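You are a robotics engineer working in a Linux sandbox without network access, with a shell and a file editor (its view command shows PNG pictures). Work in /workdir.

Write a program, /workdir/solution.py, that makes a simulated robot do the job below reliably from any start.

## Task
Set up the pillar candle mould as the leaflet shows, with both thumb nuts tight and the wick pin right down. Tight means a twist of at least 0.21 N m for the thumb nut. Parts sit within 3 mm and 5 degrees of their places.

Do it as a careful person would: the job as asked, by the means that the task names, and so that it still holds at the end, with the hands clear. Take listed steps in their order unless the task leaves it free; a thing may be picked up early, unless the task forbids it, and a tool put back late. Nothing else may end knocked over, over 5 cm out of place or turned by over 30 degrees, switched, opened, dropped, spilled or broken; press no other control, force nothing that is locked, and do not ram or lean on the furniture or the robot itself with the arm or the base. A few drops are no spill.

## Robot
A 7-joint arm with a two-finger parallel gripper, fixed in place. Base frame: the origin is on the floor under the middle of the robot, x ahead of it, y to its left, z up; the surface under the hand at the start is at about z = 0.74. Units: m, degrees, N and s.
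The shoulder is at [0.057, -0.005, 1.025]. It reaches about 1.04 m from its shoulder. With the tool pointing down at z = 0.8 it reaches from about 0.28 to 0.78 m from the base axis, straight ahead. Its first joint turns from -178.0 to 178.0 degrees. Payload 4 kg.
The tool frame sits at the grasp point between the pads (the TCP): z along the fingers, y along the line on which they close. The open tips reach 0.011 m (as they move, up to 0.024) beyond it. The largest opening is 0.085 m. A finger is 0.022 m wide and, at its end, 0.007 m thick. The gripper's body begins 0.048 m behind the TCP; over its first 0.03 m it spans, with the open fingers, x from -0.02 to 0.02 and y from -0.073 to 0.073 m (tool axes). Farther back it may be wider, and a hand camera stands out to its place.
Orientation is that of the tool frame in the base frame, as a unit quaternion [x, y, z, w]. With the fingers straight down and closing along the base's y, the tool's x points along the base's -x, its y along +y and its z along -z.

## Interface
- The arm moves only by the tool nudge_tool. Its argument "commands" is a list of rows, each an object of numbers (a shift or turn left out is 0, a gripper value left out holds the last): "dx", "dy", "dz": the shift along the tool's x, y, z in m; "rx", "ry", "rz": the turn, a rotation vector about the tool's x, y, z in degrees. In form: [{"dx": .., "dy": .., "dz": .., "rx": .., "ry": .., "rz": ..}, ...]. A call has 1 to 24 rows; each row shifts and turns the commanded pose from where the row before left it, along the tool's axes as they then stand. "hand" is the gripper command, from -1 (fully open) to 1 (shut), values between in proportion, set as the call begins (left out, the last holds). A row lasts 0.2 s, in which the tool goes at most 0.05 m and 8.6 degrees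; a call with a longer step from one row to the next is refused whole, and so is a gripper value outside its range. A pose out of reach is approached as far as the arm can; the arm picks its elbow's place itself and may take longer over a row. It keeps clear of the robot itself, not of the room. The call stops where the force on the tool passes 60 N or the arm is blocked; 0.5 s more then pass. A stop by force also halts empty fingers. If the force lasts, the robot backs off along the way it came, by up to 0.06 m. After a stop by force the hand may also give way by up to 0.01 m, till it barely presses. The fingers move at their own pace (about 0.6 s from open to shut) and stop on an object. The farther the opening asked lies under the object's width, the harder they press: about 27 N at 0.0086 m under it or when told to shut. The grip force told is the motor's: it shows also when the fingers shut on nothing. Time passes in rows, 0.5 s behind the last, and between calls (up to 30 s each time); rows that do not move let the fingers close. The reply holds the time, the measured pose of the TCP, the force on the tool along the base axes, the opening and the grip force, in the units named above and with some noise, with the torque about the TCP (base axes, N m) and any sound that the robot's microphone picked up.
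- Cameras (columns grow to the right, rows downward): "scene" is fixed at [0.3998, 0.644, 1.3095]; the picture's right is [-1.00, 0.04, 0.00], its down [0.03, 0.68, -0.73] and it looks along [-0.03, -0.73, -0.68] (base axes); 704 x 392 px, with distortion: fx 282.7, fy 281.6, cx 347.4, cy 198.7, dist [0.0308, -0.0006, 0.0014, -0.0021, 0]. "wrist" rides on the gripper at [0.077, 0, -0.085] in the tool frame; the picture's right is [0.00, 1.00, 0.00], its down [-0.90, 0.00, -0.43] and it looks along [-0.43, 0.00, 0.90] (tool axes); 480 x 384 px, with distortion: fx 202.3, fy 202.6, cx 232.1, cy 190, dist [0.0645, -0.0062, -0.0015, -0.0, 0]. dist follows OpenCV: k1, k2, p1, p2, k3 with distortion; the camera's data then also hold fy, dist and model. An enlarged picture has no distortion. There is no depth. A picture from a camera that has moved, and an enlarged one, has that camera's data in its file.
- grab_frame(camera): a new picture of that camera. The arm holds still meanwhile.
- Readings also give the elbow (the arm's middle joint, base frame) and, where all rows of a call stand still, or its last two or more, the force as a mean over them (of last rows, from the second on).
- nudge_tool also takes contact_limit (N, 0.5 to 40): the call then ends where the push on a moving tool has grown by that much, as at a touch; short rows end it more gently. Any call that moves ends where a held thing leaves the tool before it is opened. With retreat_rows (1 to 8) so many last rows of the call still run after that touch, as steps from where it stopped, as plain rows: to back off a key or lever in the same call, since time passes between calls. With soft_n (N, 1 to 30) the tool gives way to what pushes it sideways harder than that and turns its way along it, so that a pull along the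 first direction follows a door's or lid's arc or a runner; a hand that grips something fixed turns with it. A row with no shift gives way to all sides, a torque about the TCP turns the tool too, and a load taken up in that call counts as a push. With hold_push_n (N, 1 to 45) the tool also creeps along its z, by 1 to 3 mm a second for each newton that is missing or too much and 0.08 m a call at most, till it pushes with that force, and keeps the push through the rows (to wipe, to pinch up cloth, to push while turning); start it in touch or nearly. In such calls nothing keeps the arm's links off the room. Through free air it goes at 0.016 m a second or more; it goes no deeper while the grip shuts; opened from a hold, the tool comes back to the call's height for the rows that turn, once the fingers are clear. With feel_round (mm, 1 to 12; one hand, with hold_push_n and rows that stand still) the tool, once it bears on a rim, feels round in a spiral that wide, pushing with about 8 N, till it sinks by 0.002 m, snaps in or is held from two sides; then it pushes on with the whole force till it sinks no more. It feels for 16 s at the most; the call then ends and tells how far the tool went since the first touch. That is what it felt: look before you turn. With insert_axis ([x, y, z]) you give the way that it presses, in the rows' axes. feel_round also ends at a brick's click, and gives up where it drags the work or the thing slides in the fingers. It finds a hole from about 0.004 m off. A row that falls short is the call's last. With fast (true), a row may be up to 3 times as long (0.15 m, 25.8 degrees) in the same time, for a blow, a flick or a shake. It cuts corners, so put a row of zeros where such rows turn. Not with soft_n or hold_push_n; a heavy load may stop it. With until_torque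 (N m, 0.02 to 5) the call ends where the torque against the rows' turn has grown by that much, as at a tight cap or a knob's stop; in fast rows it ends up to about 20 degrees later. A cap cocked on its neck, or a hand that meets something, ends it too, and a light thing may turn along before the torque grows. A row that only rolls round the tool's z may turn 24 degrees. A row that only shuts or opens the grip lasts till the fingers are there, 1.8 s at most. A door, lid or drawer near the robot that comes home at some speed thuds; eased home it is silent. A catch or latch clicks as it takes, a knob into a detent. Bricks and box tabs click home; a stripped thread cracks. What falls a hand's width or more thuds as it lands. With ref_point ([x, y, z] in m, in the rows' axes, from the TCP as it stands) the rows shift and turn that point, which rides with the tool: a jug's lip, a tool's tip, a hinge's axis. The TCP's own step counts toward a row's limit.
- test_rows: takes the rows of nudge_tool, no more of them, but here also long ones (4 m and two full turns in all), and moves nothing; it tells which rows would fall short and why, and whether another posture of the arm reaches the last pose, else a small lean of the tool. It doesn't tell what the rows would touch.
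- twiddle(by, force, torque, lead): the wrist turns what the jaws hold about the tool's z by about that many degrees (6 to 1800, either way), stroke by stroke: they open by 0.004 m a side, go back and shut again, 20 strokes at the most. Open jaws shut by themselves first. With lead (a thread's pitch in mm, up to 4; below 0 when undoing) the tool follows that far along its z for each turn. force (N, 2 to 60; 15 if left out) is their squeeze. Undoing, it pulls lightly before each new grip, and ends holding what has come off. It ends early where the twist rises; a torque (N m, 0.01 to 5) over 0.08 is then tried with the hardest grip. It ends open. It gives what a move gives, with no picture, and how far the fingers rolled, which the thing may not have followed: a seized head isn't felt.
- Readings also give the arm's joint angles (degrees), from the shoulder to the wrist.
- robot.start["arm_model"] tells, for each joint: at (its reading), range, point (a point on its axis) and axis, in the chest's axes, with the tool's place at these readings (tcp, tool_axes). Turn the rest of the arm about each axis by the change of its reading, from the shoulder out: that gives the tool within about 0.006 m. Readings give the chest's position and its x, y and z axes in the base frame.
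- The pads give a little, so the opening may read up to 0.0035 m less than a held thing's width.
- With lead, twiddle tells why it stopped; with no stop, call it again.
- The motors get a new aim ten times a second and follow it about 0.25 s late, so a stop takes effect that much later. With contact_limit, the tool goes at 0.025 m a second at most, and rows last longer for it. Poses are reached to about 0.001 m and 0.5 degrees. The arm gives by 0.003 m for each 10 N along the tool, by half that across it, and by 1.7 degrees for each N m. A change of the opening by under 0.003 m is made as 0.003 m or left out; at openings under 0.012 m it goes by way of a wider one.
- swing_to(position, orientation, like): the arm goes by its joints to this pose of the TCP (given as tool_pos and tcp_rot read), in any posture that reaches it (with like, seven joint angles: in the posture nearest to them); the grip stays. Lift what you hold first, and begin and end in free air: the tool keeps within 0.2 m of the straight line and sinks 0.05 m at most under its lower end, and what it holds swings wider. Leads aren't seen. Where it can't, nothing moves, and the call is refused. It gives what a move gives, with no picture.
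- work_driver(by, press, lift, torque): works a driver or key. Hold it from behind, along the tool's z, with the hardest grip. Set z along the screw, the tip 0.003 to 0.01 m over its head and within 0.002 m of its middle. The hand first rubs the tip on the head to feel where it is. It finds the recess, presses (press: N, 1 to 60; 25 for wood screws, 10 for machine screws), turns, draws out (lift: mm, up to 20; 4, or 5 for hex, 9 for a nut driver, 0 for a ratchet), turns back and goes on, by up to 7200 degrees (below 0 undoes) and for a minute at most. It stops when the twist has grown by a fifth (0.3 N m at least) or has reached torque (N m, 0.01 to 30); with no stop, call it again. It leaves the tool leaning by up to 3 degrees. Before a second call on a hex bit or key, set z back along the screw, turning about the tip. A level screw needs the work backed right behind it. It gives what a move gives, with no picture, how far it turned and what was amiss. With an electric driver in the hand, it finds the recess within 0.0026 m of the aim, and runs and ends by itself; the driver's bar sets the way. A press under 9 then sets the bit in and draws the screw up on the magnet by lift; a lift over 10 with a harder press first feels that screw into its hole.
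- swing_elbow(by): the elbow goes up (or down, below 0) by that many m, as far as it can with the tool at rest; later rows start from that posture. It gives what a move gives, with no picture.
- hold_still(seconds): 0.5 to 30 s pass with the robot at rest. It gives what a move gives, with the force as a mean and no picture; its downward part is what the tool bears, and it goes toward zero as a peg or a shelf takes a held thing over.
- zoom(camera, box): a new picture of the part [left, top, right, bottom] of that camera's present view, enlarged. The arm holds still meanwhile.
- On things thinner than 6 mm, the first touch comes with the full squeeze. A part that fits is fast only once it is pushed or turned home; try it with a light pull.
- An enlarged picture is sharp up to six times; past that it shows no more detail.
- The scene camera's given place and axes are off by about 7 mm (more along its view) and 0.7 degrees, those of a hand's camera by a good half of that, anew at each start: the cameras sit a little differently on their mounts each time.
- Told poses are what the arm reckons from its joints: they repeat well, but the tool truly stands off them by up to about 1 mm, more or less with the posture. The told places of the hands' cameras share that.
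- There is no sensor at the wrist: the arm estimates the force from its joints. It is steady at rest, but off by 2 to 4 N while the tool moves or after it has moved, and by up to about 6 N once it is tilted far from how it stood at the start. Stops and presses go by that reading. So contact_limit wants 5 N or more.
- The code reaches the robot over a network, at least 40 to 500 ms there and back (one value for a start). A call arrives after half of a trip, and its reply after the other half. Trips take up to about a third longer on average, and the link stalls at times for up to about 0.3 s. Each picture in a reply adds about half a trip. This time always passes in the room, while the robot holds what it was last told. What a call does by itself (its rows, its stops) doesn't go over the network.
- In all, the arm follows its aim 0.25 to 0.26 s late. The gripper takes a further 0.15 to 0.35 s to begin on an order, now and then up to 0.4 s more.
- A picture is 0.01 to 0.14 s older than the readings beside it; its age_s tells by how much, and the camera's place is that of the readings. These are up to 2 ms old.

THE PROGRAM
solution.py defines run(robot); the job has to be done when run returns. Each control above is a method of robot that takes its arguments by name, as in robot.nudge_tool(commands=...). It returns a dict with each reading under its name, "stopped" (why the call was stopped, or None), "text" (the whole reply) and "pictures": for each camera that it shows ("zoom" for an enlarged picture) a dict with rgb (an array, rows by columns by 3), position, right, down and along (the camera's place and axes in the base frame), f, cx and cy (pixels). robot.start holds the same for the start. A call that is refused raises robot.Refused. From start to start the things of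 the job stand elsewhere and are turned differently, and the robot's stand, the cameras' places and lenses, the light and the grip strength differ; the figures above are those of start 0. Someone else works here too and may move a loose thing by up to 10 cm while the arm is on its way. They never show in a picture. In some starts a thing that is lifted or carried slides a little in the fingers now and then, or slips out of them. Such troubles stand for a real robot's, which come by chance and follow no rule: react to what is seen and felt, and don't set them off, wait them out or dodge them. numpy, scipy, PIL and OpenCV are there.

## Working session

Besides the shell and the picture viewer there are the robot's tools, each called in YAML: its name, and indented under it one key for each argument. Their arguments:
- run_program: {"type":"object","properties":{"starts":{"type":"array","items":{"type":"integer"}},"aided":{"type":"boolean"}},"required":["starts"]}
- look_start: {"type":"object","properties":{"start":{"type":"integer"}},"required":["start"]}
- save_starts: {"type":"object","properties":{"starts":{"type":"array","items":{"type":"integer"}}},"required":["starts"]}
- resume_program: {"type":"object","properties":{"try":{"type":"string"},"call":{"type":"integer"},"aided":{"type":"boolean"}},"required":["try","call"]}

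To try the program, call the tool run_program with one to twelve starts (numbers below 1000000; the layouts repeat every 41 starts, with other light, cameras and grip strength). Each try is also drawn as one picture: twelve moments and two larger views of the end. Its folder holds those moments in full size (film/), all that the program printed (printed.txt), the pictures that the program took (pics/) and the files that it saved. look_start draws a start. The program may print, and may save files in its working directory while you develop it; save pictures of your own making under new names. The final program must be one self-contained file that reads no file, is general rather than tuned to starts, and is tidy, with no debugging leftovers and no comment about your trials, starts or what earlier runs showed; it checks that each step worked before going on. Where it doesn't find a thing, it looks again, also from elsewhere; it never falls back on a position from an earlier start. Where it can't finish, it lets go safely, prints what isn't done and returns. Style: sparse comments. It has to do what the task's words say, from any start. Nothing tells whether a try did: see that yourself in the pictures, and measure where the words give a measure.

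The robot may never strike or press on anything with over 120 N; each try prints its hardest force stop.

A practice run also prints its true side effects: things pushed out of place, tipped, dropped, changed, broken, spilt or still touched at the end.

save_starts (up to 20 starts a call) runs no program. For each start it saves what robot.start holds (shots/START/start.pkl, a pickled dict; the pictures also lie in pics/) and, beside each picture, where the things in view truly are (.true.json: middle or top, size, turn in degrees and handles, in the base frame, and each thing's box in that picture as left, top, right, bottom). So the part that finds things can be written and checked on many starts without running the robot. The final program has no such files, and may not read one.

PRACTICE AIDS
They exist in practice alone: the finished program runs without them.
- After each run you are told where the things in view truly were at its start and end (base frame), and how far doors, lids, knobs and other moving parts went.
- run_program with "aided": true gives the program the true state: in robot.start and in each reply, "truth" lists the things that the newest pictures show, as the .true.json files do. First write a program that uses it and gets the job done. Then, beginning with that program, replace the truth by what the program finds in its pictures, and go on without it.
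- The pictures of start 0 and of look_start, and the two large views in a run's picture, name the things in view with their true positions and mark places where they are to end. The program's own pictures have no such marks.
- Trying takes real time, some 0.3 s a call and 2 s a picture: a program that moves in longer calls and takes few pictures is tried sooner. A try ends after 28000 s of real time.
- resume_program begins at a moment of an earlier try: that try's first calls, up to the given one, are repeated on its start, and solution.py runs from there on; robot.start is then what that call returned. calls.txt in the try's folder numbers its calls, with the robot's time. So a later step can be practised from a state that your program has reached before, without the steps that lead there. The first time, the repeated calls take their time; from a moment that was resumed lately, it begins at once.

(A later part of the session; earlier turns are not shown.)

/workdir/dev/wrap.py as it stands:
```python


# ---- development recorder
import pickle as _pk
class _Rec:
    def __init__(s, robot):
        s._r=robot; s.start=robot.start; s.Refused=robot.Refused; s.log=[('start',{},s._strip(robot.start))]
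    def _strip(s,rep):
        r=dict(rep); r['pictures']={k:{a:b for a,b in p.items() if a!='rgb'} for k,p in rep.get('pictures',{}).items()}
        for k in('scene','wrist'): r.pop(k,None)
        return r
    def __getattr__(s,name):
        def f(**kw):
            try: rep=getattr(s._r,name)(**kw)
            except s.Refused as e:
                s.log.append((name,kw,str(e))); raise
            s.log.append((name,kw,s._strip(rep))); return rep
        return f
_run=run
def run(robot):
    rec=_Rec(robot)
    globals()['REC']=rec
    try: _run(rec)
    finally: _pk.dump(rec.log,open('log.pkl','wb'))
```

View /workdir/runs/007_start0/film.png

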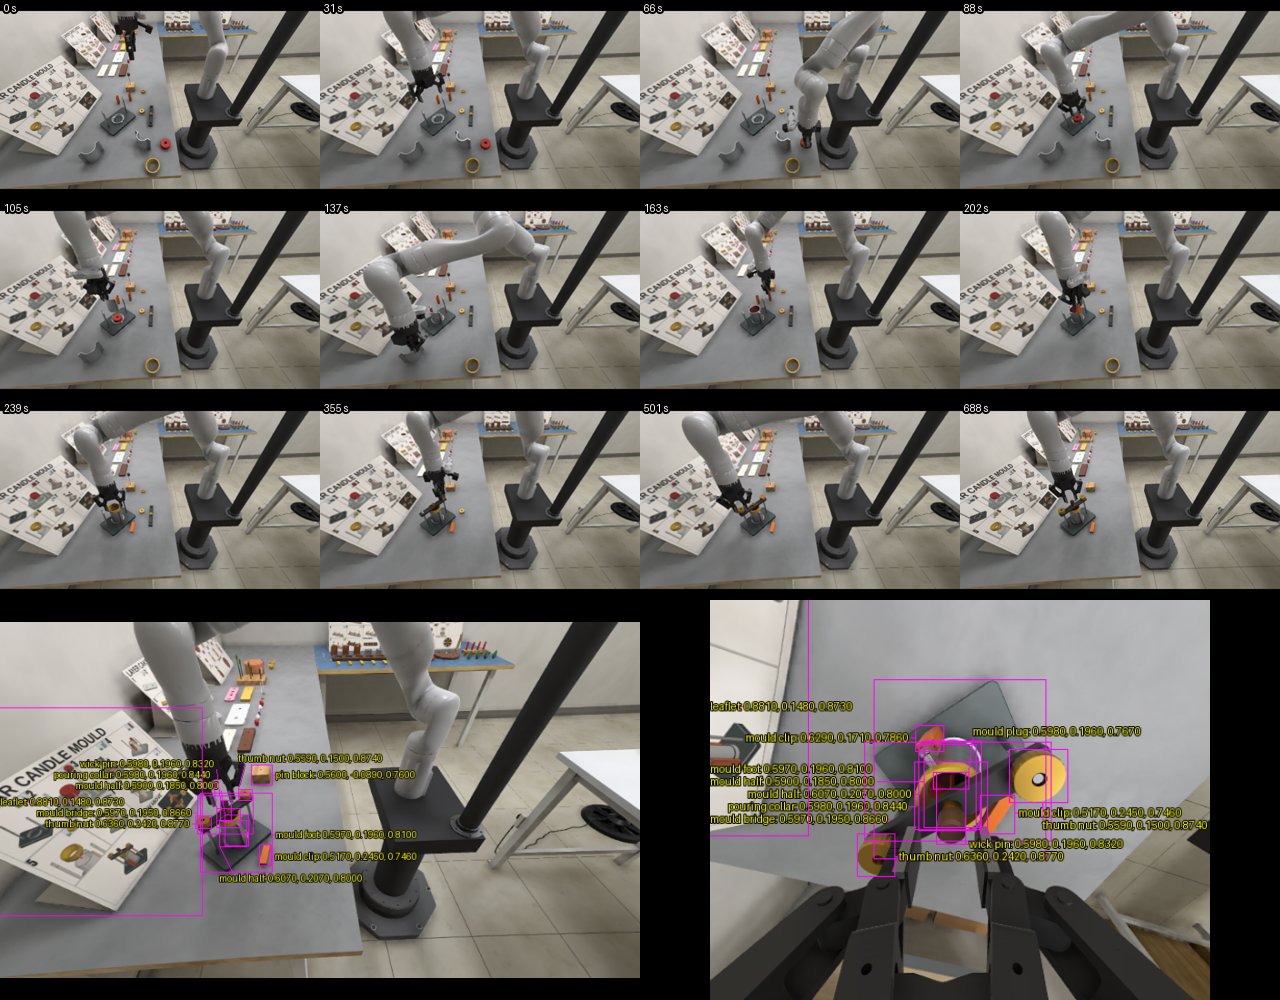

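```bash
cd /workdir && ls && wc -l src/* dev/* && cat build.sh && cat src/10_geom.py src/20_parts.py
```

```text
__pycache__
build.sh
dev
pics
runs
shots
solution.py
src
start0
     105 src/10_geom.py
     251 src/20_parts.py
     268 src/30_vision.py
      78 src/40_arm.py
      96 src/50_plan.py
     212 src/60_job.py
      68 dev/base.py
      34 dev/cal0.py
      34 dev/det.py
      53 dev/dims.py
      71 dev/ef.py
      37 dev/hooks.py
      26 dev/lay.py
    9056 dev/m0.png
    9207 dev/m12.png
    3379 dev/m18.png
    9274 dev/m6.png
      14 dev/meas.py
      16 dev/mm.py
      21 dev/mont.py
       1 dev/mount0.npy
       1 dev/mount0b.npy
      19 dev/rp.py
      13 dev/t_survey.py
   16130 dev/v.png
      24 dev/wrap.py
   48488 total
#!/bin/bash
cd /workdir
if [ "$1" = final ]; then cat src/*.py | grep -v '#DEV' > solution.py
else cat src/[1-5]*.py dev/hooks.py src/[6-9]*.py $1 dev/wrap.py > solution.py; fi
python3 -m py_compile solution.py
"""Assembles the pillar candle mould: plug, halves, clips, collar, bridge, thumb nuts, wick pin.

Parts are found by fitting their edges to pictures of the wrist camera. Poses are 4x4 matrices in the base
frame; lengths are in m and angles in degrees, except in the part drawings, which are in mm.
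"""
import functools
import itertools

import cv2
import numpy as np
from scipy.ndimage import gaussian_filter1d
from scipy.spatial.transform import Rotation

MM = 0.001
TABLE = 0.74
SHOULDER = np.array([0.06, 0.0, 1.025])
WRIST_TO_TCP = 0.309
FULL_OPENING = 0.085


def shift(x=0.0, y=0.0, z=0.0):
    T = np.eye(4)
    T[:3, 3] = x, y, z
    return T


def turn(axis, angle):
    T = np.eye(4)
    T[:3, :3] = Rotation.from_euler(axis, angle, degrees=True).as_matrix()
    return T


def twists(deltas):
    """Poses from rows of (shift, rotation vector in radians)."""
    deltas = np.atleast_2d(deltas)
    T = np.tile(np.eye(4), (len(deltas), 1, 1))
    T[:, :3, :3] = Rotation.from_rotvec(deltas[:, 3:]).as_matrix()
    T[:, :3, 3] = deltas[:, :3]
    return T


def inv(T):
    return np.linalg.inv(T)


def apply(T, points):
    return points @ T[:3, :3].T + T[:3, 3]


def norm(v):
    return np.linalg.norm(v, axis=-1)


def wrap(angle):
    return (angle + 180) % 360 - 180


def heading(T):
    return np.degrees(np.arctan2(T[1, 0], T[0, 0]))


def lean(T):
    return np.degrees(np.arccos(min(1.0, abs(T[2, 2]))))


def angle_between(A, B):
    return np.degrees(Rotation.from_matrix(A[:3, :3].T @ B[:3, :3]).magnitude())


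def apart(A, B):
    return norm(A[:2, 3] - B[:2, 3])


def azimuth(point):
    return np.degrees(np.arctan2(point[1] - SHOULDER[1], point[0] - SHOULDER[0]))


def raised(T, by):
    return shift(z=by) @ T


def hand_down(point, yaw):
    """Tool pose with the fingers straight down and the camera's side towards yaw."""
    return shift(*point) @ turn('z', yaw) @ turn('x', 180)


def roll(tool):
    """How far the camera's side is turned from pointing away from the robot: about the last joint's angle."""
    upright = Rotation.align_vectors([[0, 0, -1]], [tool[:3, 2]])[0].apply(tool[:3, 0])
    return wrap(np.degrees(np.arctan2(upright[1], upright[0])) - azimuth(wrist(tool)))


def wrist(tool):
    return tool[:3, 3] - WRIST_TO_TCP * tool[:3, 2]


def stretch(tool):
    return norm(wrist(tool) - SHOULDER)


def tip_reach(opening):
    """How far the fingertips stand beyond the TCP at an opening."""
    return np.sqrt(0.05715 ** 2 - (opening / 2 - 0.005) ** 2) - 0.0321


class Shape:
    """A drawing of a part: edges to look for, and solids that hide things or are in the way."""

    def __init__(self, name, spacing=1.5, colour=None, levels=(), period=360):
        self.name, self.spacing, self.colour, self.period = name, spacing, colour, period
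        self.levels = [z * MM for z in levels]
        self.points, self.tangents, self.face = (np.zeros((0, 3)) for _ in range(3))
        self.barrels, self.boxes, self.tubes = [], [], []

    def add(self, points, tangents):
        self.points = np.vstack([self.points, points * MM])
        self.tangents = np.vstack([self.tangents, tangents])

    def spread(self, length):
        count = max(2, int(round(length / self.spacing)))
        return (np.arange(count) + 0.5) / count

    def line(self, a, b):
        a, b = np.array(a, float), np.array(b, float)
        parts = self.spread(norm(b - a))
        self.add(a + np.outer(parts, b - a), np.tile((b - a) / norm(b - a), (len(parts), 1)))

    def arc(self, radius, z, x=0, span=(0, 360)):
        first, last = np.radians(span)
        a = first + (last - first) * self.spread(max(radius, 5) * (last - first))
        self.add(np.c_[x + radius * np.cos(a), radius * np.sin(a), z + 0 * a], np.c_[-np.sin(a), np.cos(a), 0 * a])

    def barrel(self, radius, low, high, x=0):
        """An upright cylinder whose outline is an edge."""
        self.barrels.append((radius * MM, (low + (high - low) * self.spread(high - low)) * MM, x * MM))

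    def box(self, xs, ys, zs):
        limits = np.array([xs, ys, zs]) * MM
        self.boxes.append((limits.mean(1), abs(limits[:, 1] - limits[:, 0]) / 2))

    def tube(self, inner, outer, low, high, x=0, half=False):
        self.tubes.append((inner * MM, outer * MM, low * MM, high * MM, x * MM, half))

    def paint(self, points):
        self.face = np.vstack([self.face, np.array(points) * MM])

    def paint_ring(self, radius, z, span=(0, 360)):
        self.paint([(radius * np.cos(a), radius * np.sin(a), z) for a in np.radians(np.linspace(*span, 17)[1:])])

    def edges(self, eye):
        points, tangents = [self.points], [self.tangents]
        for radius, heights, x in self.barrels:
            away = np.hypot(eye[0] - x, eye[1])
            for side in (-1, 1) if away > 1.5 * radius else ():
                a = np.arctan2(eye[1], eye[0] - x) + side * np.arccos(radius / away)
                points.append(np.c_[0 * heights + x + radius * np.cos(a), 0 * heights + radius * np.sin(a), heights])
                tangents.append(np.tile([0.0, 0, 1], (len(heights), 1)))
        return np.vstack(points), np.vstack(tangents)

    def distance(self, P):
        """Signed distance from the solids."""
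        def outside(*excess):
            return np.sqrt(sum(np.maximum(e, 0) ** 2 for e in excess)) + np.minimum(np.maximum.reduce(excess), 0)
        x, y, z = P[..., 0], P[..., 1], P[..., 2]
        nearest = np.full(x.shape, np.inf)
        for middle, half in self.boxes:
            nearest = np.minimum(nearest, outside(*(abs(c - m) - h for c, m, h in zip((x, y, z), middle, half))))
        for inner, outer, low, high, x0, half in self.tubes:
            r = np.hypot(x - x0, y)
            excess = [np.maximum(r - outer, inner - r if inner else -1), np.maximum(z - high, low - z)]
            nearest = np.minimum(nearest, outside(*excess, *([x0 - x] if half else [])))
        return nearest

    def skin(self):
        """Points spread over the solids' surfaces, for clearance checks."""
        if not hasattr(self, 'cloud'):
            def steps(low, high):
                return np.linspace(low, high, int((high - low) / 0.006) + 2)
            cloud = []
            for middle, half in self.boxes:
                grid = np.array(list(itertools.product(*(steps(-h, h) for h in half))))
                cloud += list(middle + grid[(abs(grid) > half - 1e-6).any(1)])
            for inner, outer, low, high, x0, half in self.tubes:
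                angles = steps(-np.pi * outer, np.pi * outer) / outer / (2 if half else 1)
                rings = [(outer, z) for z in steps(low, high)] + [(inner, low), (inner, high)]
                cloud += [(x0 + r * np.cos(a), r * np.sin(a), z) for r, z in rings for a in angles]
            self.cloud = np.array(cloud)
        return self.cloud


def draw_foot():
    s = Shape('foot', 2.0, colour=(-0.13, -0.02, 0.15), levels=(15.4, 26), period=180)
    for k in (-1, 1):
        s.line((k * 79.8, -45, 15.4), (k * 79.8, 45, 15.4))
        s.line((-70, k * 54.9, 15.4), (70, k * 54.9, 15.4))
        for radius in (30.1, 32.5):
            s.arc(radius, 26, span=(k * 90 + 11, k * 90 + 169))
        s.arc(3, 140, x=k * 60)
        s.barrel(3.95, 70, 136, x=k * 60)
        s.tube(0, 4, 16, 139, x=k * 60)
    s.box((-79.5, 79.5), (-54.5, 54.5), (0, 15.4))
    s.tube(29.5, 32.5, 16, 25.8)
    s.paint([(x, y, 15.4) for x in (-65, -45, 45, 65) for y in (-40, -20, 20, 40)])
    return s


def draw_plug():
    s = Shape('plug', colour=(1.15, -0.1, 0.45), levels=(21, 22), period=0)
    s.arc(7.5, 22)
    s.arc(24, 21)
    s.arc(24, 1)
    s.barrel(24, 2, 20)
    s.tube(0, 24, 1, 21)
    s.paint_ring(15, 22)
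    return s


def draw_half():
    """The origin is on the mould's axis; the wall bulges towards x."""
    s = Shape('half', colour=(0, 0, 0.25), levels=(79.8,))
    s.arc(27.5, 79.8, span=(-82, 82))
    s.arc(25.2, 79.8, span=(-88, 88))
    s.arc(27.5, 0, span=(-82, 82))
    s.arc(25.2, 0, span=(-88, 88))
    for k in (-1, 1):
        s.line((0.15, k * 26, 79.8), (0.15, k * 37, 79.8))
        s.line((2.7, k * 28, 79.8), (2.7, k * 37, 79.8))
        s.line((0.15, k * 25.2, 3), (0.15, k * 25.2, 77))
        s.line((0.15, k * 42, 3), (0.15, k * 42, 72))
        s.line((4.5, k * 42, 3), (4.5, k * 42, 72))
        s.line((0.15, k * 26, 0), (0.15, k * 41, 0))
        s.box((0.15, 2.7), (k * 26, k * 41), (0, 79.8))
        s.box((0.15, 4.5), (k * 38, k * 42), (0, 75))
    s.tube(25.2, 27.5, 0, 79.8, half=True)
    s.paint_ring(26.3, 79.8, span=(-80, 80))
    return s


def draw_clip():
    """The slot opens towards -y."""
    s = Shape('clip', 1.0, colour=(0.7, -0.7, 0.4), levels=(59.7,))
    for z in (0.3, 59.7):
        s.line((-8.4, 6.2, z), (8.4, 6.2, z))
        s.line((-5.3, 2.7, z), (5.3, 2.7, z))
        for k in (-1, 1):
            s.line((k * 8.9, -5.7, z), (k * 8.9, 5.7, z))
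            s.line((k * 8.4, -6.2, z), (k * 4.2, -6.2, z))
            s.line((k * 5.75, 2.3, z), (k * 5.75, -2.5, z))
            s.line((k * 3.75, -5.8, z), (k * 3.75, -3.2, z))
    s.spacing = 2.5
    s.box((-8.9, 8.9), (2.7, 6.2), (0.3, 59.7))
    for k in (-1, 1):
        for x, y in ((8.8, 6.1), (8.8, -6.1), (3.8, -6.1)):
            s.line((k * x, y, 2), (k * x, y, 58))
        s.box((k * 5.75, k * 8.9), (-6.2, 6.2), (0.3, 59.7))
        s.box((k * 3.75, k * 8.9), (-6.2, -2.9), (0.3, 59.7))
        s.paint([(k * 7.3, y, 59.7) for y in (-4, -1, 2, 4.5)] + [(k * x, 4.5, 59.7) for x in (1.5, 4.5)])
    return s


def draw_collar():
    s = Shape('collar', colour=(0.2, -1.2, 0.55), levels=(21,), period=0)
    s.arc(28.5, 21)
    s.arc(24.9, 21)
    s.arc(28.5, 6)
    s.barrel(28.5, 7, 20)
    s.tube(24.9, 28.5, 6, 21)
    s.tube(21.5, 24.5, 0, 7)
    s.paint_ring(26.7, 21)
    return s


def draw_bridge():
    s = Shape('bridge', colour=(0, 0.02, 0.2), levels=(11.5, 22), period=180)
    s.arc(8, 21.8)
    s.arc(4.5, 21.8)
    for k in (-1, 1):
        s.arc(5.6, 11.7, x=k * 60)
        for z in (0.5, 11.5):
            s.line((k * 74.8, -7, z), (k * 74.8, 7, z))
            s.line((-70, k * 11, z), (70, k * 11, z))
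        s.paint([(k * x, y, 11.5) for x in (18, 28, 38, 48) for y in (-5, 5)])
    s.box((-74.5, 74.5), (-11, 11), (0.5, 11.5))
    s.tube(0, 8, 11, 21.8)
    return s


def draw_nut():
    s = Shape('nut', 1.0, colour=(0.22, -0.95, 0.75), levels=(17,), period=0)
    s.arc(14.5, 17)
    s.arc(4.3, 17)
    s.tube(4.3, 14.5, 5, 17)
    s.tube(4.3, 9, 0, 5)
    s.paint_ring(9.5, 17)
    return s


def draw_pin():
    """The origin is at the tip."""
    s = Shape('pin', 1.0, colour=(0.38, -0.3, 0.25), levels=(126.5, 128.5), period=0)
    s.arc(7.25, 128.5)
    s.arc(9, 126.5)
    s.arc(9, 108.5)
    s.barrel(9, 110, 125)
    s.spacing = 2.0
    s.barrel(1.95, 3, 106)
    s.tube(0, 9, 108.5, 126.5)
    s.tube(0, 2, 0, 108.5)
    s.paint_ring(4, 128.5)
    return s


def draw_block():
    s = Shape('block', 2.0, colour=(0.24, -0.35, 0.22), levels=(39.5,), period=90)
    for k in (-1, 1):
        s.line((k * 29.8, -25, 39.5), (k * 29.8, 25, 39.5))
        s.line((-25, k * 29.8, 39.5), (25, k * 29.8, 39.5))
    s.arc(3, 39.5)
    s.box((-29.5, 29.5), (-29.5, 29.5), (0, 39.5))
    s.paint_ring(18, 39.5)
    return s


def draw_hand(opening):
    return gripper_shape(round(opening, 3))


@functools.lru_cache(maxsize=None)
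def gripper_shape(opening):
    """The gripper, in the tool's axes."""
    s = Shape('hand')
    gap, tip = opening / 2 / MM, tip_reach(opening) / MM
    for k in (-1, 1):
        s.box((-11, 11), (k * gap, k * (gap + 8)), (tip - 20, tip))
        s.box((-11, 11), (k * gap, k * (gap + 13)), (tip - 38, tip - 20))
        s.box((-14, 14), (k * gap, k * (gap + 27)), (tip - 55, tip - 38))
        s.box((-19.5, 19.5), (k * min(gap + 3, 12), k * (gap + 27)), (-48, tip - 47))
    s.box((-20, 20), (-73, 73), (-78, -48))
    s.tube(0, 40, -125, -72)
    s.tube(0, 48, -320, -125)
    return s


def draw_fittings():
    s = Shape('fittings')
    s.box((60, 105), (-17, 17), (-125, -76))
    s.box((35, 90), (-10, 10), (-130, -103))
    s.box((35, 92), (-47, 47), (-165, -126))
    s.box((-64, -35), (-22, 22), (-138, -88))
    return s


FOOT, PLUG, HALF, CLIP, COLLAR = draw_foot(), draw_plug(), draw_half(), draw_clip(), draw_collar()
BRIDGE, NUT, PIN, BLOCK, FITTINGS = draw_bridge(), draw_nut(), draw_pin(), draw_block(), draw_fittings()
```

```bash
cd /workdir && cat src/30_vision.py src/40_arm.py
```

```text
class View:
    """A picture with its camera; mount corrects the camera's told place (shift and turn in its own axes)."""

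    def __init__(self, picture, tool, opening, mount):
        self.image = picture['rgb'].astype(np.float32)
        self.size = np.array(self.image.shape[1::-1])
        self.focal, self.centre = picture['f'], np.array([picture['cx'], picture['cy']])
        u, _, vt = np.linalg.svd(np.array([picture['right'], picture['down'], picture['along']]).T)
        self.told = shift(*picture['position'])
        self.told[:3, :3] = u @ vt
        self.tool, self.hand = tool, draw_hand(opening)
        self.fields = {}
        self.mount(mount)

    def mount(self, correction):
        camera = self.told @ twists(correction)[0]
        self.eye, self.axes = camera[:3, 3], camera[:3, :3]

    def project(self, P):
        d = (P - self.eye) @ self.axes
        return self.focal * d[..., :2] / np.maximum(d[..., 2:], 1e-3) + self.centre

    def shows(self, pixels, border=3):
        return ((pixels > border) & (pixels < self.size - 1 - border)).all(-1)

    def pixel_size(self, point):
        return max((point - self.eye) @ self.axes[:, 2], 0.02) / self.focal

    def field(self, scale):
        """Edge directions as doubled-angle vectors of length up to 1, in the picture shrunk by scale."""
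        if scale not in self.fields:
            image = cv2.resize(self.image, None, fx=1 / scale, fy=1 / scale, interpolation=cv2.INTER_AREA)
            self.fields[scale] = edge_field(image)
        return self.fields[scale]

    def chroma(self):
        """Logarithms of red and blue over green, with the colour cast taken off."""
        logs = np.log(cv2.GaussianBlur(self.image, (0, 0), 0.8) + 6)
        chroma = logs[..., [0, 2]] - logs[..., 1:2]
        grey = chroma[(norm(chroma) < 0.12) & (logs[..., 1] > 4.2)]
        return chroma - (np.median(grey, 0) if len(grey) > 2000 else 0)


def sample(image, pixels):
    flat = pixels.reshape(-1, pixels.shape[-2], 2).astype(np.float32)
    values = cv2.remap(image, flat, None, cv2.INTER_LINEAR, borderMode=cv2.BORDER_CONSTANT)
    return values.reshape(pixels.shape[:-1] + image.shape[2:])


def edge_field(image):
    smooth = cv2.GaussianBlur(image, (0, 0), 0.7)
    gx, gy = (cv2.Sobel(smooth, cv2.CV_32F, *order) / 8 for order in ((1, 0), (0, 1)))
    power = (gx * gx + gy * gy).mean(-1)
    field = np.stack([(gx * gx - gy * gy).mean(-1), 2 * (gx * gy).mean(-1)], -1)
    return cv2.GaussianBlur(field / (power + 12)[..., None], (0, 0), 0.7)


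def doubled_normals(directions):
    x, y = directions[..., 0], directions[..., 1]
    return np.stack([y * y - x * x, -2 * x * y], -1) / (x * x + y * y + 1e-18)[..., None]


def likeness(chroma, shape):
    return np.exp(-(norm(chroma - np.float32(shape.colour[:2])) / shape.colour[2]) ** 4)


def visible_edges(shape, pose, view, others=()):
    """The edge points and tangents, in the part's axes, that nothing known hides in this view."""
    eye = apply(inv(pose), view.eye)
    points, tangents = shape.edges(eye)
    rays = (eye - points) / norm(eye - points)[:, None]
    keep = view.shows(view.project(apply(pose, points))) & (abs((rays * tangents).sum(1)) < 0.97)
    depths = np.r_[1.2:12:1.2, 12:60:2, 60:200:3] * MM
    for solid, place, margin in [(shape, pose, -0.3 * MM), (view.hand, view.tool, 1.0 * MM)] + [
            (s, T, 0.4 * MM) for s, T in others]:
        along = points[keep, None] + rays[keep, None] * np.minimum(depths, norm(eye - points[keep])[:, None])[..., None]
        keep[keep] = solid.distance(apply(inv(place) @ pose, along)).min(1, initial=1) > margin
    return points[keep], tangents[keep]


def nearest_edges(view, points, tangents, reach):
    """For projected edge points: where the picture has an edge within reach pixels, its normal, and if it has."""
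    pixels = view.project(points)
    along = view.project(points + 1e-4 * tangents) - pixels
    along /= norm(along)[:, None] + 1e-12
    normals = along[:, ::-1] * [-1, 1]
    offsets = np.arange(-reach - 3, reach + 3.1, 0.5)
    line = pixels[:, None] + normals[:, None] * offsets[:, None]
    profiles = [sample(view.image, line + side * along[:, None]) for side in (-1.5, 0, 1.5)]
    slope = 2 * norm(gaussian_filter1d(sum(profiles) / 3, 1.6, axis=1, order=1))
    sideways = gaussian_filter1d(norm(profiles[2] - profiles[0]) / 3, 1.6, axis=1)
    peak = (slope >= np.roll(slope, 1, 1)) & (slope > np.roll(slope, -1, 1)) & (slope > 3) & (slope > 1.8 * sideways)
    merit = np.sqrt(slope) * np.exp(-(offsets / reach) ** 2) * (peak & (abs(offsets) <= reach) & view.shows(line, 2))
    best, rows = np.clip(merit.argmax(1), 1, len(offsets) - 2), np.arange(len(points))
    a, b, c = (slope[rows, best + k] for k in (-1, 0, 1))
    found = offsets[best] + 0.5 * np.clip(0.5 * (a - c) / (a - 2 * b + c - 1e-9), -1, 1)
    return pixels + normals * found[:, None], normals, merit.max(1) > 0


def descend(residuals, x, sigma, softness):
    """Robust Gauss-Newton steps; sigma is how far each unknown is expected to lie from zero."""
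    free = np.flatnonzero(sigma)
    for _ in range(3):
        r = residuals(x)
        J = np.stack([(residuals(x + 1e-3 * sigma * (np.arange(len(x)) == i)) - r) / 1e-3 for i in free], 1)
        weights = 0.3 / (1 + (r / softness) ** 2)
        step = np.linalg.solve(J.T @ (J * weights[:, None]) + np.eye(len(free)), J.T @ (weights * r) + x[free] / sigma[free])
        x = x.copy()
        x[free] -= step * sigma[free]
    return x


class Fit:
    """Fits a part to views. span is how far it may lie from the guess: mm along and degrees about the axes of pivot."""

    def __init__(self, shape, guess, views, span, others=(), pivot=None):
        self.shape, self.guess, self.views, self.others = shape, guess, views, others
        self.pivot = guess if pivot is None else pivot
        self.span = np.r_[np.array(span[:3]) * MM, np.radians(span[3:])]
        self.quality, self.count, self.pose = 0.0, 0, guess
        edges = self.edges(guess)
        if sum(len(points) for _, points, _ in edges) >= 20:
            scale, starts = self.search(edges)
            self.quality, self.count, self.pose = max((self.refine(x, scale) for x in starts), key=lambda r: r[0])

    def poses(self, deltas):
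        return self.pivot @ twists(deltas) @ inv(self.pivot) @ self.guess

    def edges(self, pose):
        edges = [(view, *visible_edges(self.shape, pose, view, self.others)) for view in self.views]
        return [entry for entry in edges if len(entry[1])]

    def search(self, edges):
        local = apply(inv(self.pivot) @ self.guess, np.vstack([points for _, points, _ in edges]))
        levers = np.r_[1, 1, 1, [np.sqrt((np.delete(local, i, 1) ** 2).sum(1).mean()) for i in range(3)]]
        pixel = np.median([view.pixel_size(apply(self.guess, points.mean(0))) for view, points, _ in edges])
        for scale in (1, 1.5, 2, 3, 4, 6, 8, 12):
            counts = np.round(self.span * levers / (1.8 * pixel * scale)).astype(int)
            if np.prod(2 * counts + 1) <= 5000:
                break
        grid = np.array(list(itertools.product(*(np.linspace(-s, s, 2 * n + 1) if n else [0] for s, n in zip(self.span, counts)))))
        poses, scores = self.poses(grid), 0
        stride = 1 + len(local) // 250
        for view, points, tangents in edges:
            both = np.stack([points[::stride], points[::stride] + 1e-4 * tangents[::stride]])
            pixels, ahead = view.project(both[:, None] @ poses[:, :3, :3].transpose(0, 2, 1) + poses[:, None, :3, 3])
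            found = sample(view.field(scale), (pixels + 0.5) / scale - 0.5)
            scores = scores + (found * doubled_normals(ahead - pixels)).sum((1, 2))
        starts = []
        for _ in range(3):
            starts.append(grid[scores.argmax()])
            scores[norm((grid - starts[-1]) * levers) < 3.2 * pixel * scale] = -np.inf
            if not np.isfinite(scores).any():
                break
        return scale, starts

    def refine(self, x, scale):
        for index, reach in enumerate((2 * scale + 2, scale + 2, 3, 2.5)):
            pose = self.poses(x)[0]
            if index % 2 == 0:
                edges = self.edges(pose)
            if not edges:
                return 0.0, 0, self.guess
            seen = [nearest_edges(view, apply(pose, points), tangents @ pose[:3, :3].T, reach)
                    for view, points, tangents in edges]

            def residuals(delta):
                T = self.poses(delta)[0]
                return np.concatenate([((view.project(apply(T, points)) - at) * normals).sum(1)[ok]
                                       for (view, points, _), (at, normals, ok) in zip(edges, seen)])
            x = descend(residuals, x, self.span / 2, max(0.6, reach / 4))
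        count = sum(len(points) for _, points, _ in edges)
        return np.exp(-(residuals(x) / 1.5) ** 2).sum() / max(count, 20), count, self.poses(x)[0]


def calibrate(foot, views, mount):
    """Finds the camera's correction from views of the foot; returns it, the foot's pose and the share of edges met."""
    sigma = np.r_[[5 * MM] * 3, [0.008] * 3, 0.01, 0.01, 0, 0, 0, 0.05]
    x = np.r_[mount, np.zeros(6)]

    def place(values):
        for view in views:
            view.mount(values[:6])
        return foot @ twists(values[6:])[0]
    alone = [Fit(FOOT, place(x), [view], (10, 10, 0, 0, 0, 3)).pose for view in views]
    for reach in (2.5, 2.5, 4, 3, 2.5):
        poses = alone or [place(x)] * len(views)
        edges = [visible_edges(FOOT, T, view) for T, view in zip(poses, views)]
        seen = [nearest_edges(view, apply(T, points), tangents @ T[:3, :3].T, reach)
                for T, view, (points, tangents) in zip(poses, views, edges)]

        def residuals(values):
            T = place(values)
            return np.concatenate([((view.project(apply(T, points)) - at) * normals).sum(1)[ok]
                                   for view, (points, _), (at, normals, ok) in zip(views, edges, seen)])
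        for softness in (20, 4, 1) if alone else (0.7,):
            x = descend(residuals, x, sigma, softness)
        alone = None
    quality = np.exp(-(residuals(x) / 1.5) ** 2).sum() / sum(len(points) for points, _ in edges)
    return x[:6], place(x), quality


class Plan:
    """Views merged into plans of the table at the heights of the parts' tops."""

    STEP = 1.25 * MM

    def __init__(self, views, low, high):
        self.views, self.low, self.layers = views, np.array(low), {}
        xs, ys = (np.arange(a, b, self.STEP) for a, b in zip(low, high))
        self.grid = np.stack(np.meshgrid(xs, ys), -1)
        self.chromas = [view.chroma() for view in views]

    def layer(self, z):
        if z not in self.layers:
            points = np.dstack([self.grid, np.full(self.grid.shape[:2], TABLE + z)])
            field, count, chromas = np.zeros(self.grid.shape, np.float32), np.zeros(self.grid.shape[:2], np.float32), []
            for view, chroma in zip(self.views, self.chromas):
                coarse = view.shows(view.project(points[::8, ::8]), -20)
                if not coarse.any():
                    continue
                window = tuple(slice(8 * max(i.min() - 1, 0), 8 * i.max() + 9) for i in np.nonzero(coarse))
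                pixels = view.project(points[window])
                inside = cv2.erode(view.shows(pixels, 1).astype(np.float32), np.ones((7, 7)))
                field[window] += edge_field(sample(cv2.GaussianBlur(view.image, (0, 0), 0.6), pixels)) * inside[..., None]
                count[window] += inside
                chromas.append((window, inside, sample(chroma, pixels)))
            self.layers[z] = field / (count + 0.3)[..., None], count, chromas
        return self.layers[z]

    def stamp(self, points, values, radius):
        """A template with the values at the points."""
        image = np.zeros((2 * radius + 1, 2 * radius + 1) + values.shape[1:], np.float32)
        cells = np.round(points[:, :2] / self.STEP).astype(int) + radius
        np.add.at(image, (cells[:, 1], cells[:, 0]), values)
        return image

    def candidates(self, shape, number, height=0.0):
        """The likeliest upright poses of a part, best first."""
        radius = int(norm(shape.points[:, :2]).max() / self.STEP) + 2
        level = abs(shape.tangents[:, 2]) < 0.1
        groups = [(z + height, level & (abs(shape.points[:, 2] - z) < 0.4 * MM)) for z in shape.levels]
        total = sum(chosen.sum() for _, chosen in groups)
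        _, count, chromas = self.layer(groups[0][0])
        tint = np.zeros_like(count)
        for window, inside, chroma in chromas:
            tint[window] += likeness(chroma, shape) * inside
        tint /= np.maximum(count, 1)
        best, yaws = np.full(count.shape, -1.0, np.float32), np.zeros(count.shape, np.float32)
        for yaw in np.arange(0, max(shape.period, 1), min(20, 200 / radius)):
            R = turn('z', yaw)
            score = 0
            for z, chosen in groups:
                template = self.stamp(apply(R, shape.points[chosen]), doubled_normals(apply(R, shape.tangents[chosen])), radius)
                for channel in range(2):
                    score += cv2.filter2D(self.layer(z)[0][..., channel], -1, template[..., channel]) / total
            template = self.stamp(apply(R, shape.face), np.ones(len(shape.face)) / len(shape.face), radius)
            score = score * (0.1 + cv2.filter2D(tint, -1, template))
            yaws[score > best] = yaw
            best = np.maximum(best, score)
        poses = []
        for _ in range(number):
            cell = np.unravel_index(best.argmax(), best.shape)
            poses.append((best[cell], shift(*self.grid[cell], TABLE + height) @ turn('z', yaws[cell])))
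            best[norm(self.grid - self.grid[cell]) < 0.018] = -1
        return poses


class Arm:
    """Moves the tool to absolute poses and keeps the newest readings."""

    def __init__(self, robot):
        self.robot = robot
        self.read(robot.start)
        self.aim = self.pose.copy()

    def read(self, reply):
        self.pose = shift(*reply['tool_pos'])
        self.pose[:3, :3] = Rotation.from_quat(reply['tcp_rot']).as_matrix()
        self.opening = reply['gripper_width']
        self.force = np.array(reply['force'])
        self.joints = reply['joint angles']
        self.reply = reply
        return reply

    def call(self, name, **options):
        """Runs a control after which the commanded pose is not known."""
        reply = self.read(getattr(self.robot, name)(**options))
        self.aim = self.pose.copy()
        return reply

    def path(self, start, goal, step):
        """Poses along a straight line, rolling the way round that the last joint allows."""
        first = roll(start)
        if abs(first) > 120 and first * self.joints[6] < 0:
            first -= 360 * np.sign(first)
        spin = roll(goal) - first + azimuth(wrist(goal)) - azimuth(wrist(start))
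        if angle_between(start, goal) < 30 and abs(spin) > 180:
            spin = wrap(spin)
        rest = Rotation.from_matrix((turn('z', spin) @ start)[:3, :3].T @ goal[:3, :3]).as_rotvec()
        way = goal[:3, 3] - start[:3, 3]
        count = int(max(1, np.ceil(norm(way) / step), np.ceil((abs(spin) + np.degrees(norm(rest))) / 8)))
        poses = []
        for part in np.arange(1, count + 1) / count:
            T = turn('z', spin * part) @ start @ twists(np.r_[0, 0, 0, rest * part])[0]
            T[:3, 3] = start[:3, 3] + way * part
            poses.append(T)
        return poses

    def follow(self, poses, **options):
        """Runs through the poses; returns why it stopped, or None."""
        for first in range(0, len(poses), 24):
            rows = []
            for T in poses[first:first + 24]:
                step = inv(self.aim) @ T
                values = np.r_[step[:3, 3], Rotation.from_matrix(step[:3, :3]).as_rotvec(degrees=True)]
                rows.append(dict(zip(('dx', 'dy', 'dz', 'rx', 'ry', 'rz'), values.tolist())))
                self.aim = T
            stopped = self.read(self.robot.nudge_tool(commands=rows, **options))['stopped']
            miss = inv(self.aim) @ self.pose
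            miss = np.r_[miss[:3, 3], Rotation.from_matrix(miss[:3, :3]).as_rotvec()]
            if stopped or 'hold_push_n' in options or 'soft_n' in options or norm(miss[:3]) > 0.01 or norm(miss[3:]) > 0.04:
                self.aim = self.pose.copy()
            elif 'contact_limit' not in options:
                self.aim = self.aim @ twists(0.35 * miss)[0]
            if stopped:
                return stopped
        return None

    def move(self, *goals, step=0.04, **options):
        poses = []
        for goal in goals:
            poses += self.path(poses[-1] if poses else self.aim, goal, step)
        return self.follow(poses, **options)

    def grip(self, opening):
        self.read(self.robot.nudge_tool(commands=[{}], hand=float(np.clip(1 - 2 * opening / FULL_OPENING, -1, 1))))
        return self.opening

    def unfold(self, goal):
        """Swings to a pose with the elbow on top."""
        posture = [azimuth(wrist(goal)), 20, 0, 80, 0, 80, roll(goal)]
        self.call('swing_to', position=goal[:3, 3].tolist(), like=[float(q) for q in posture],
                  orientation=Rotation.from_matrix(goal[:3, :3]).as_quat().tolist())
```

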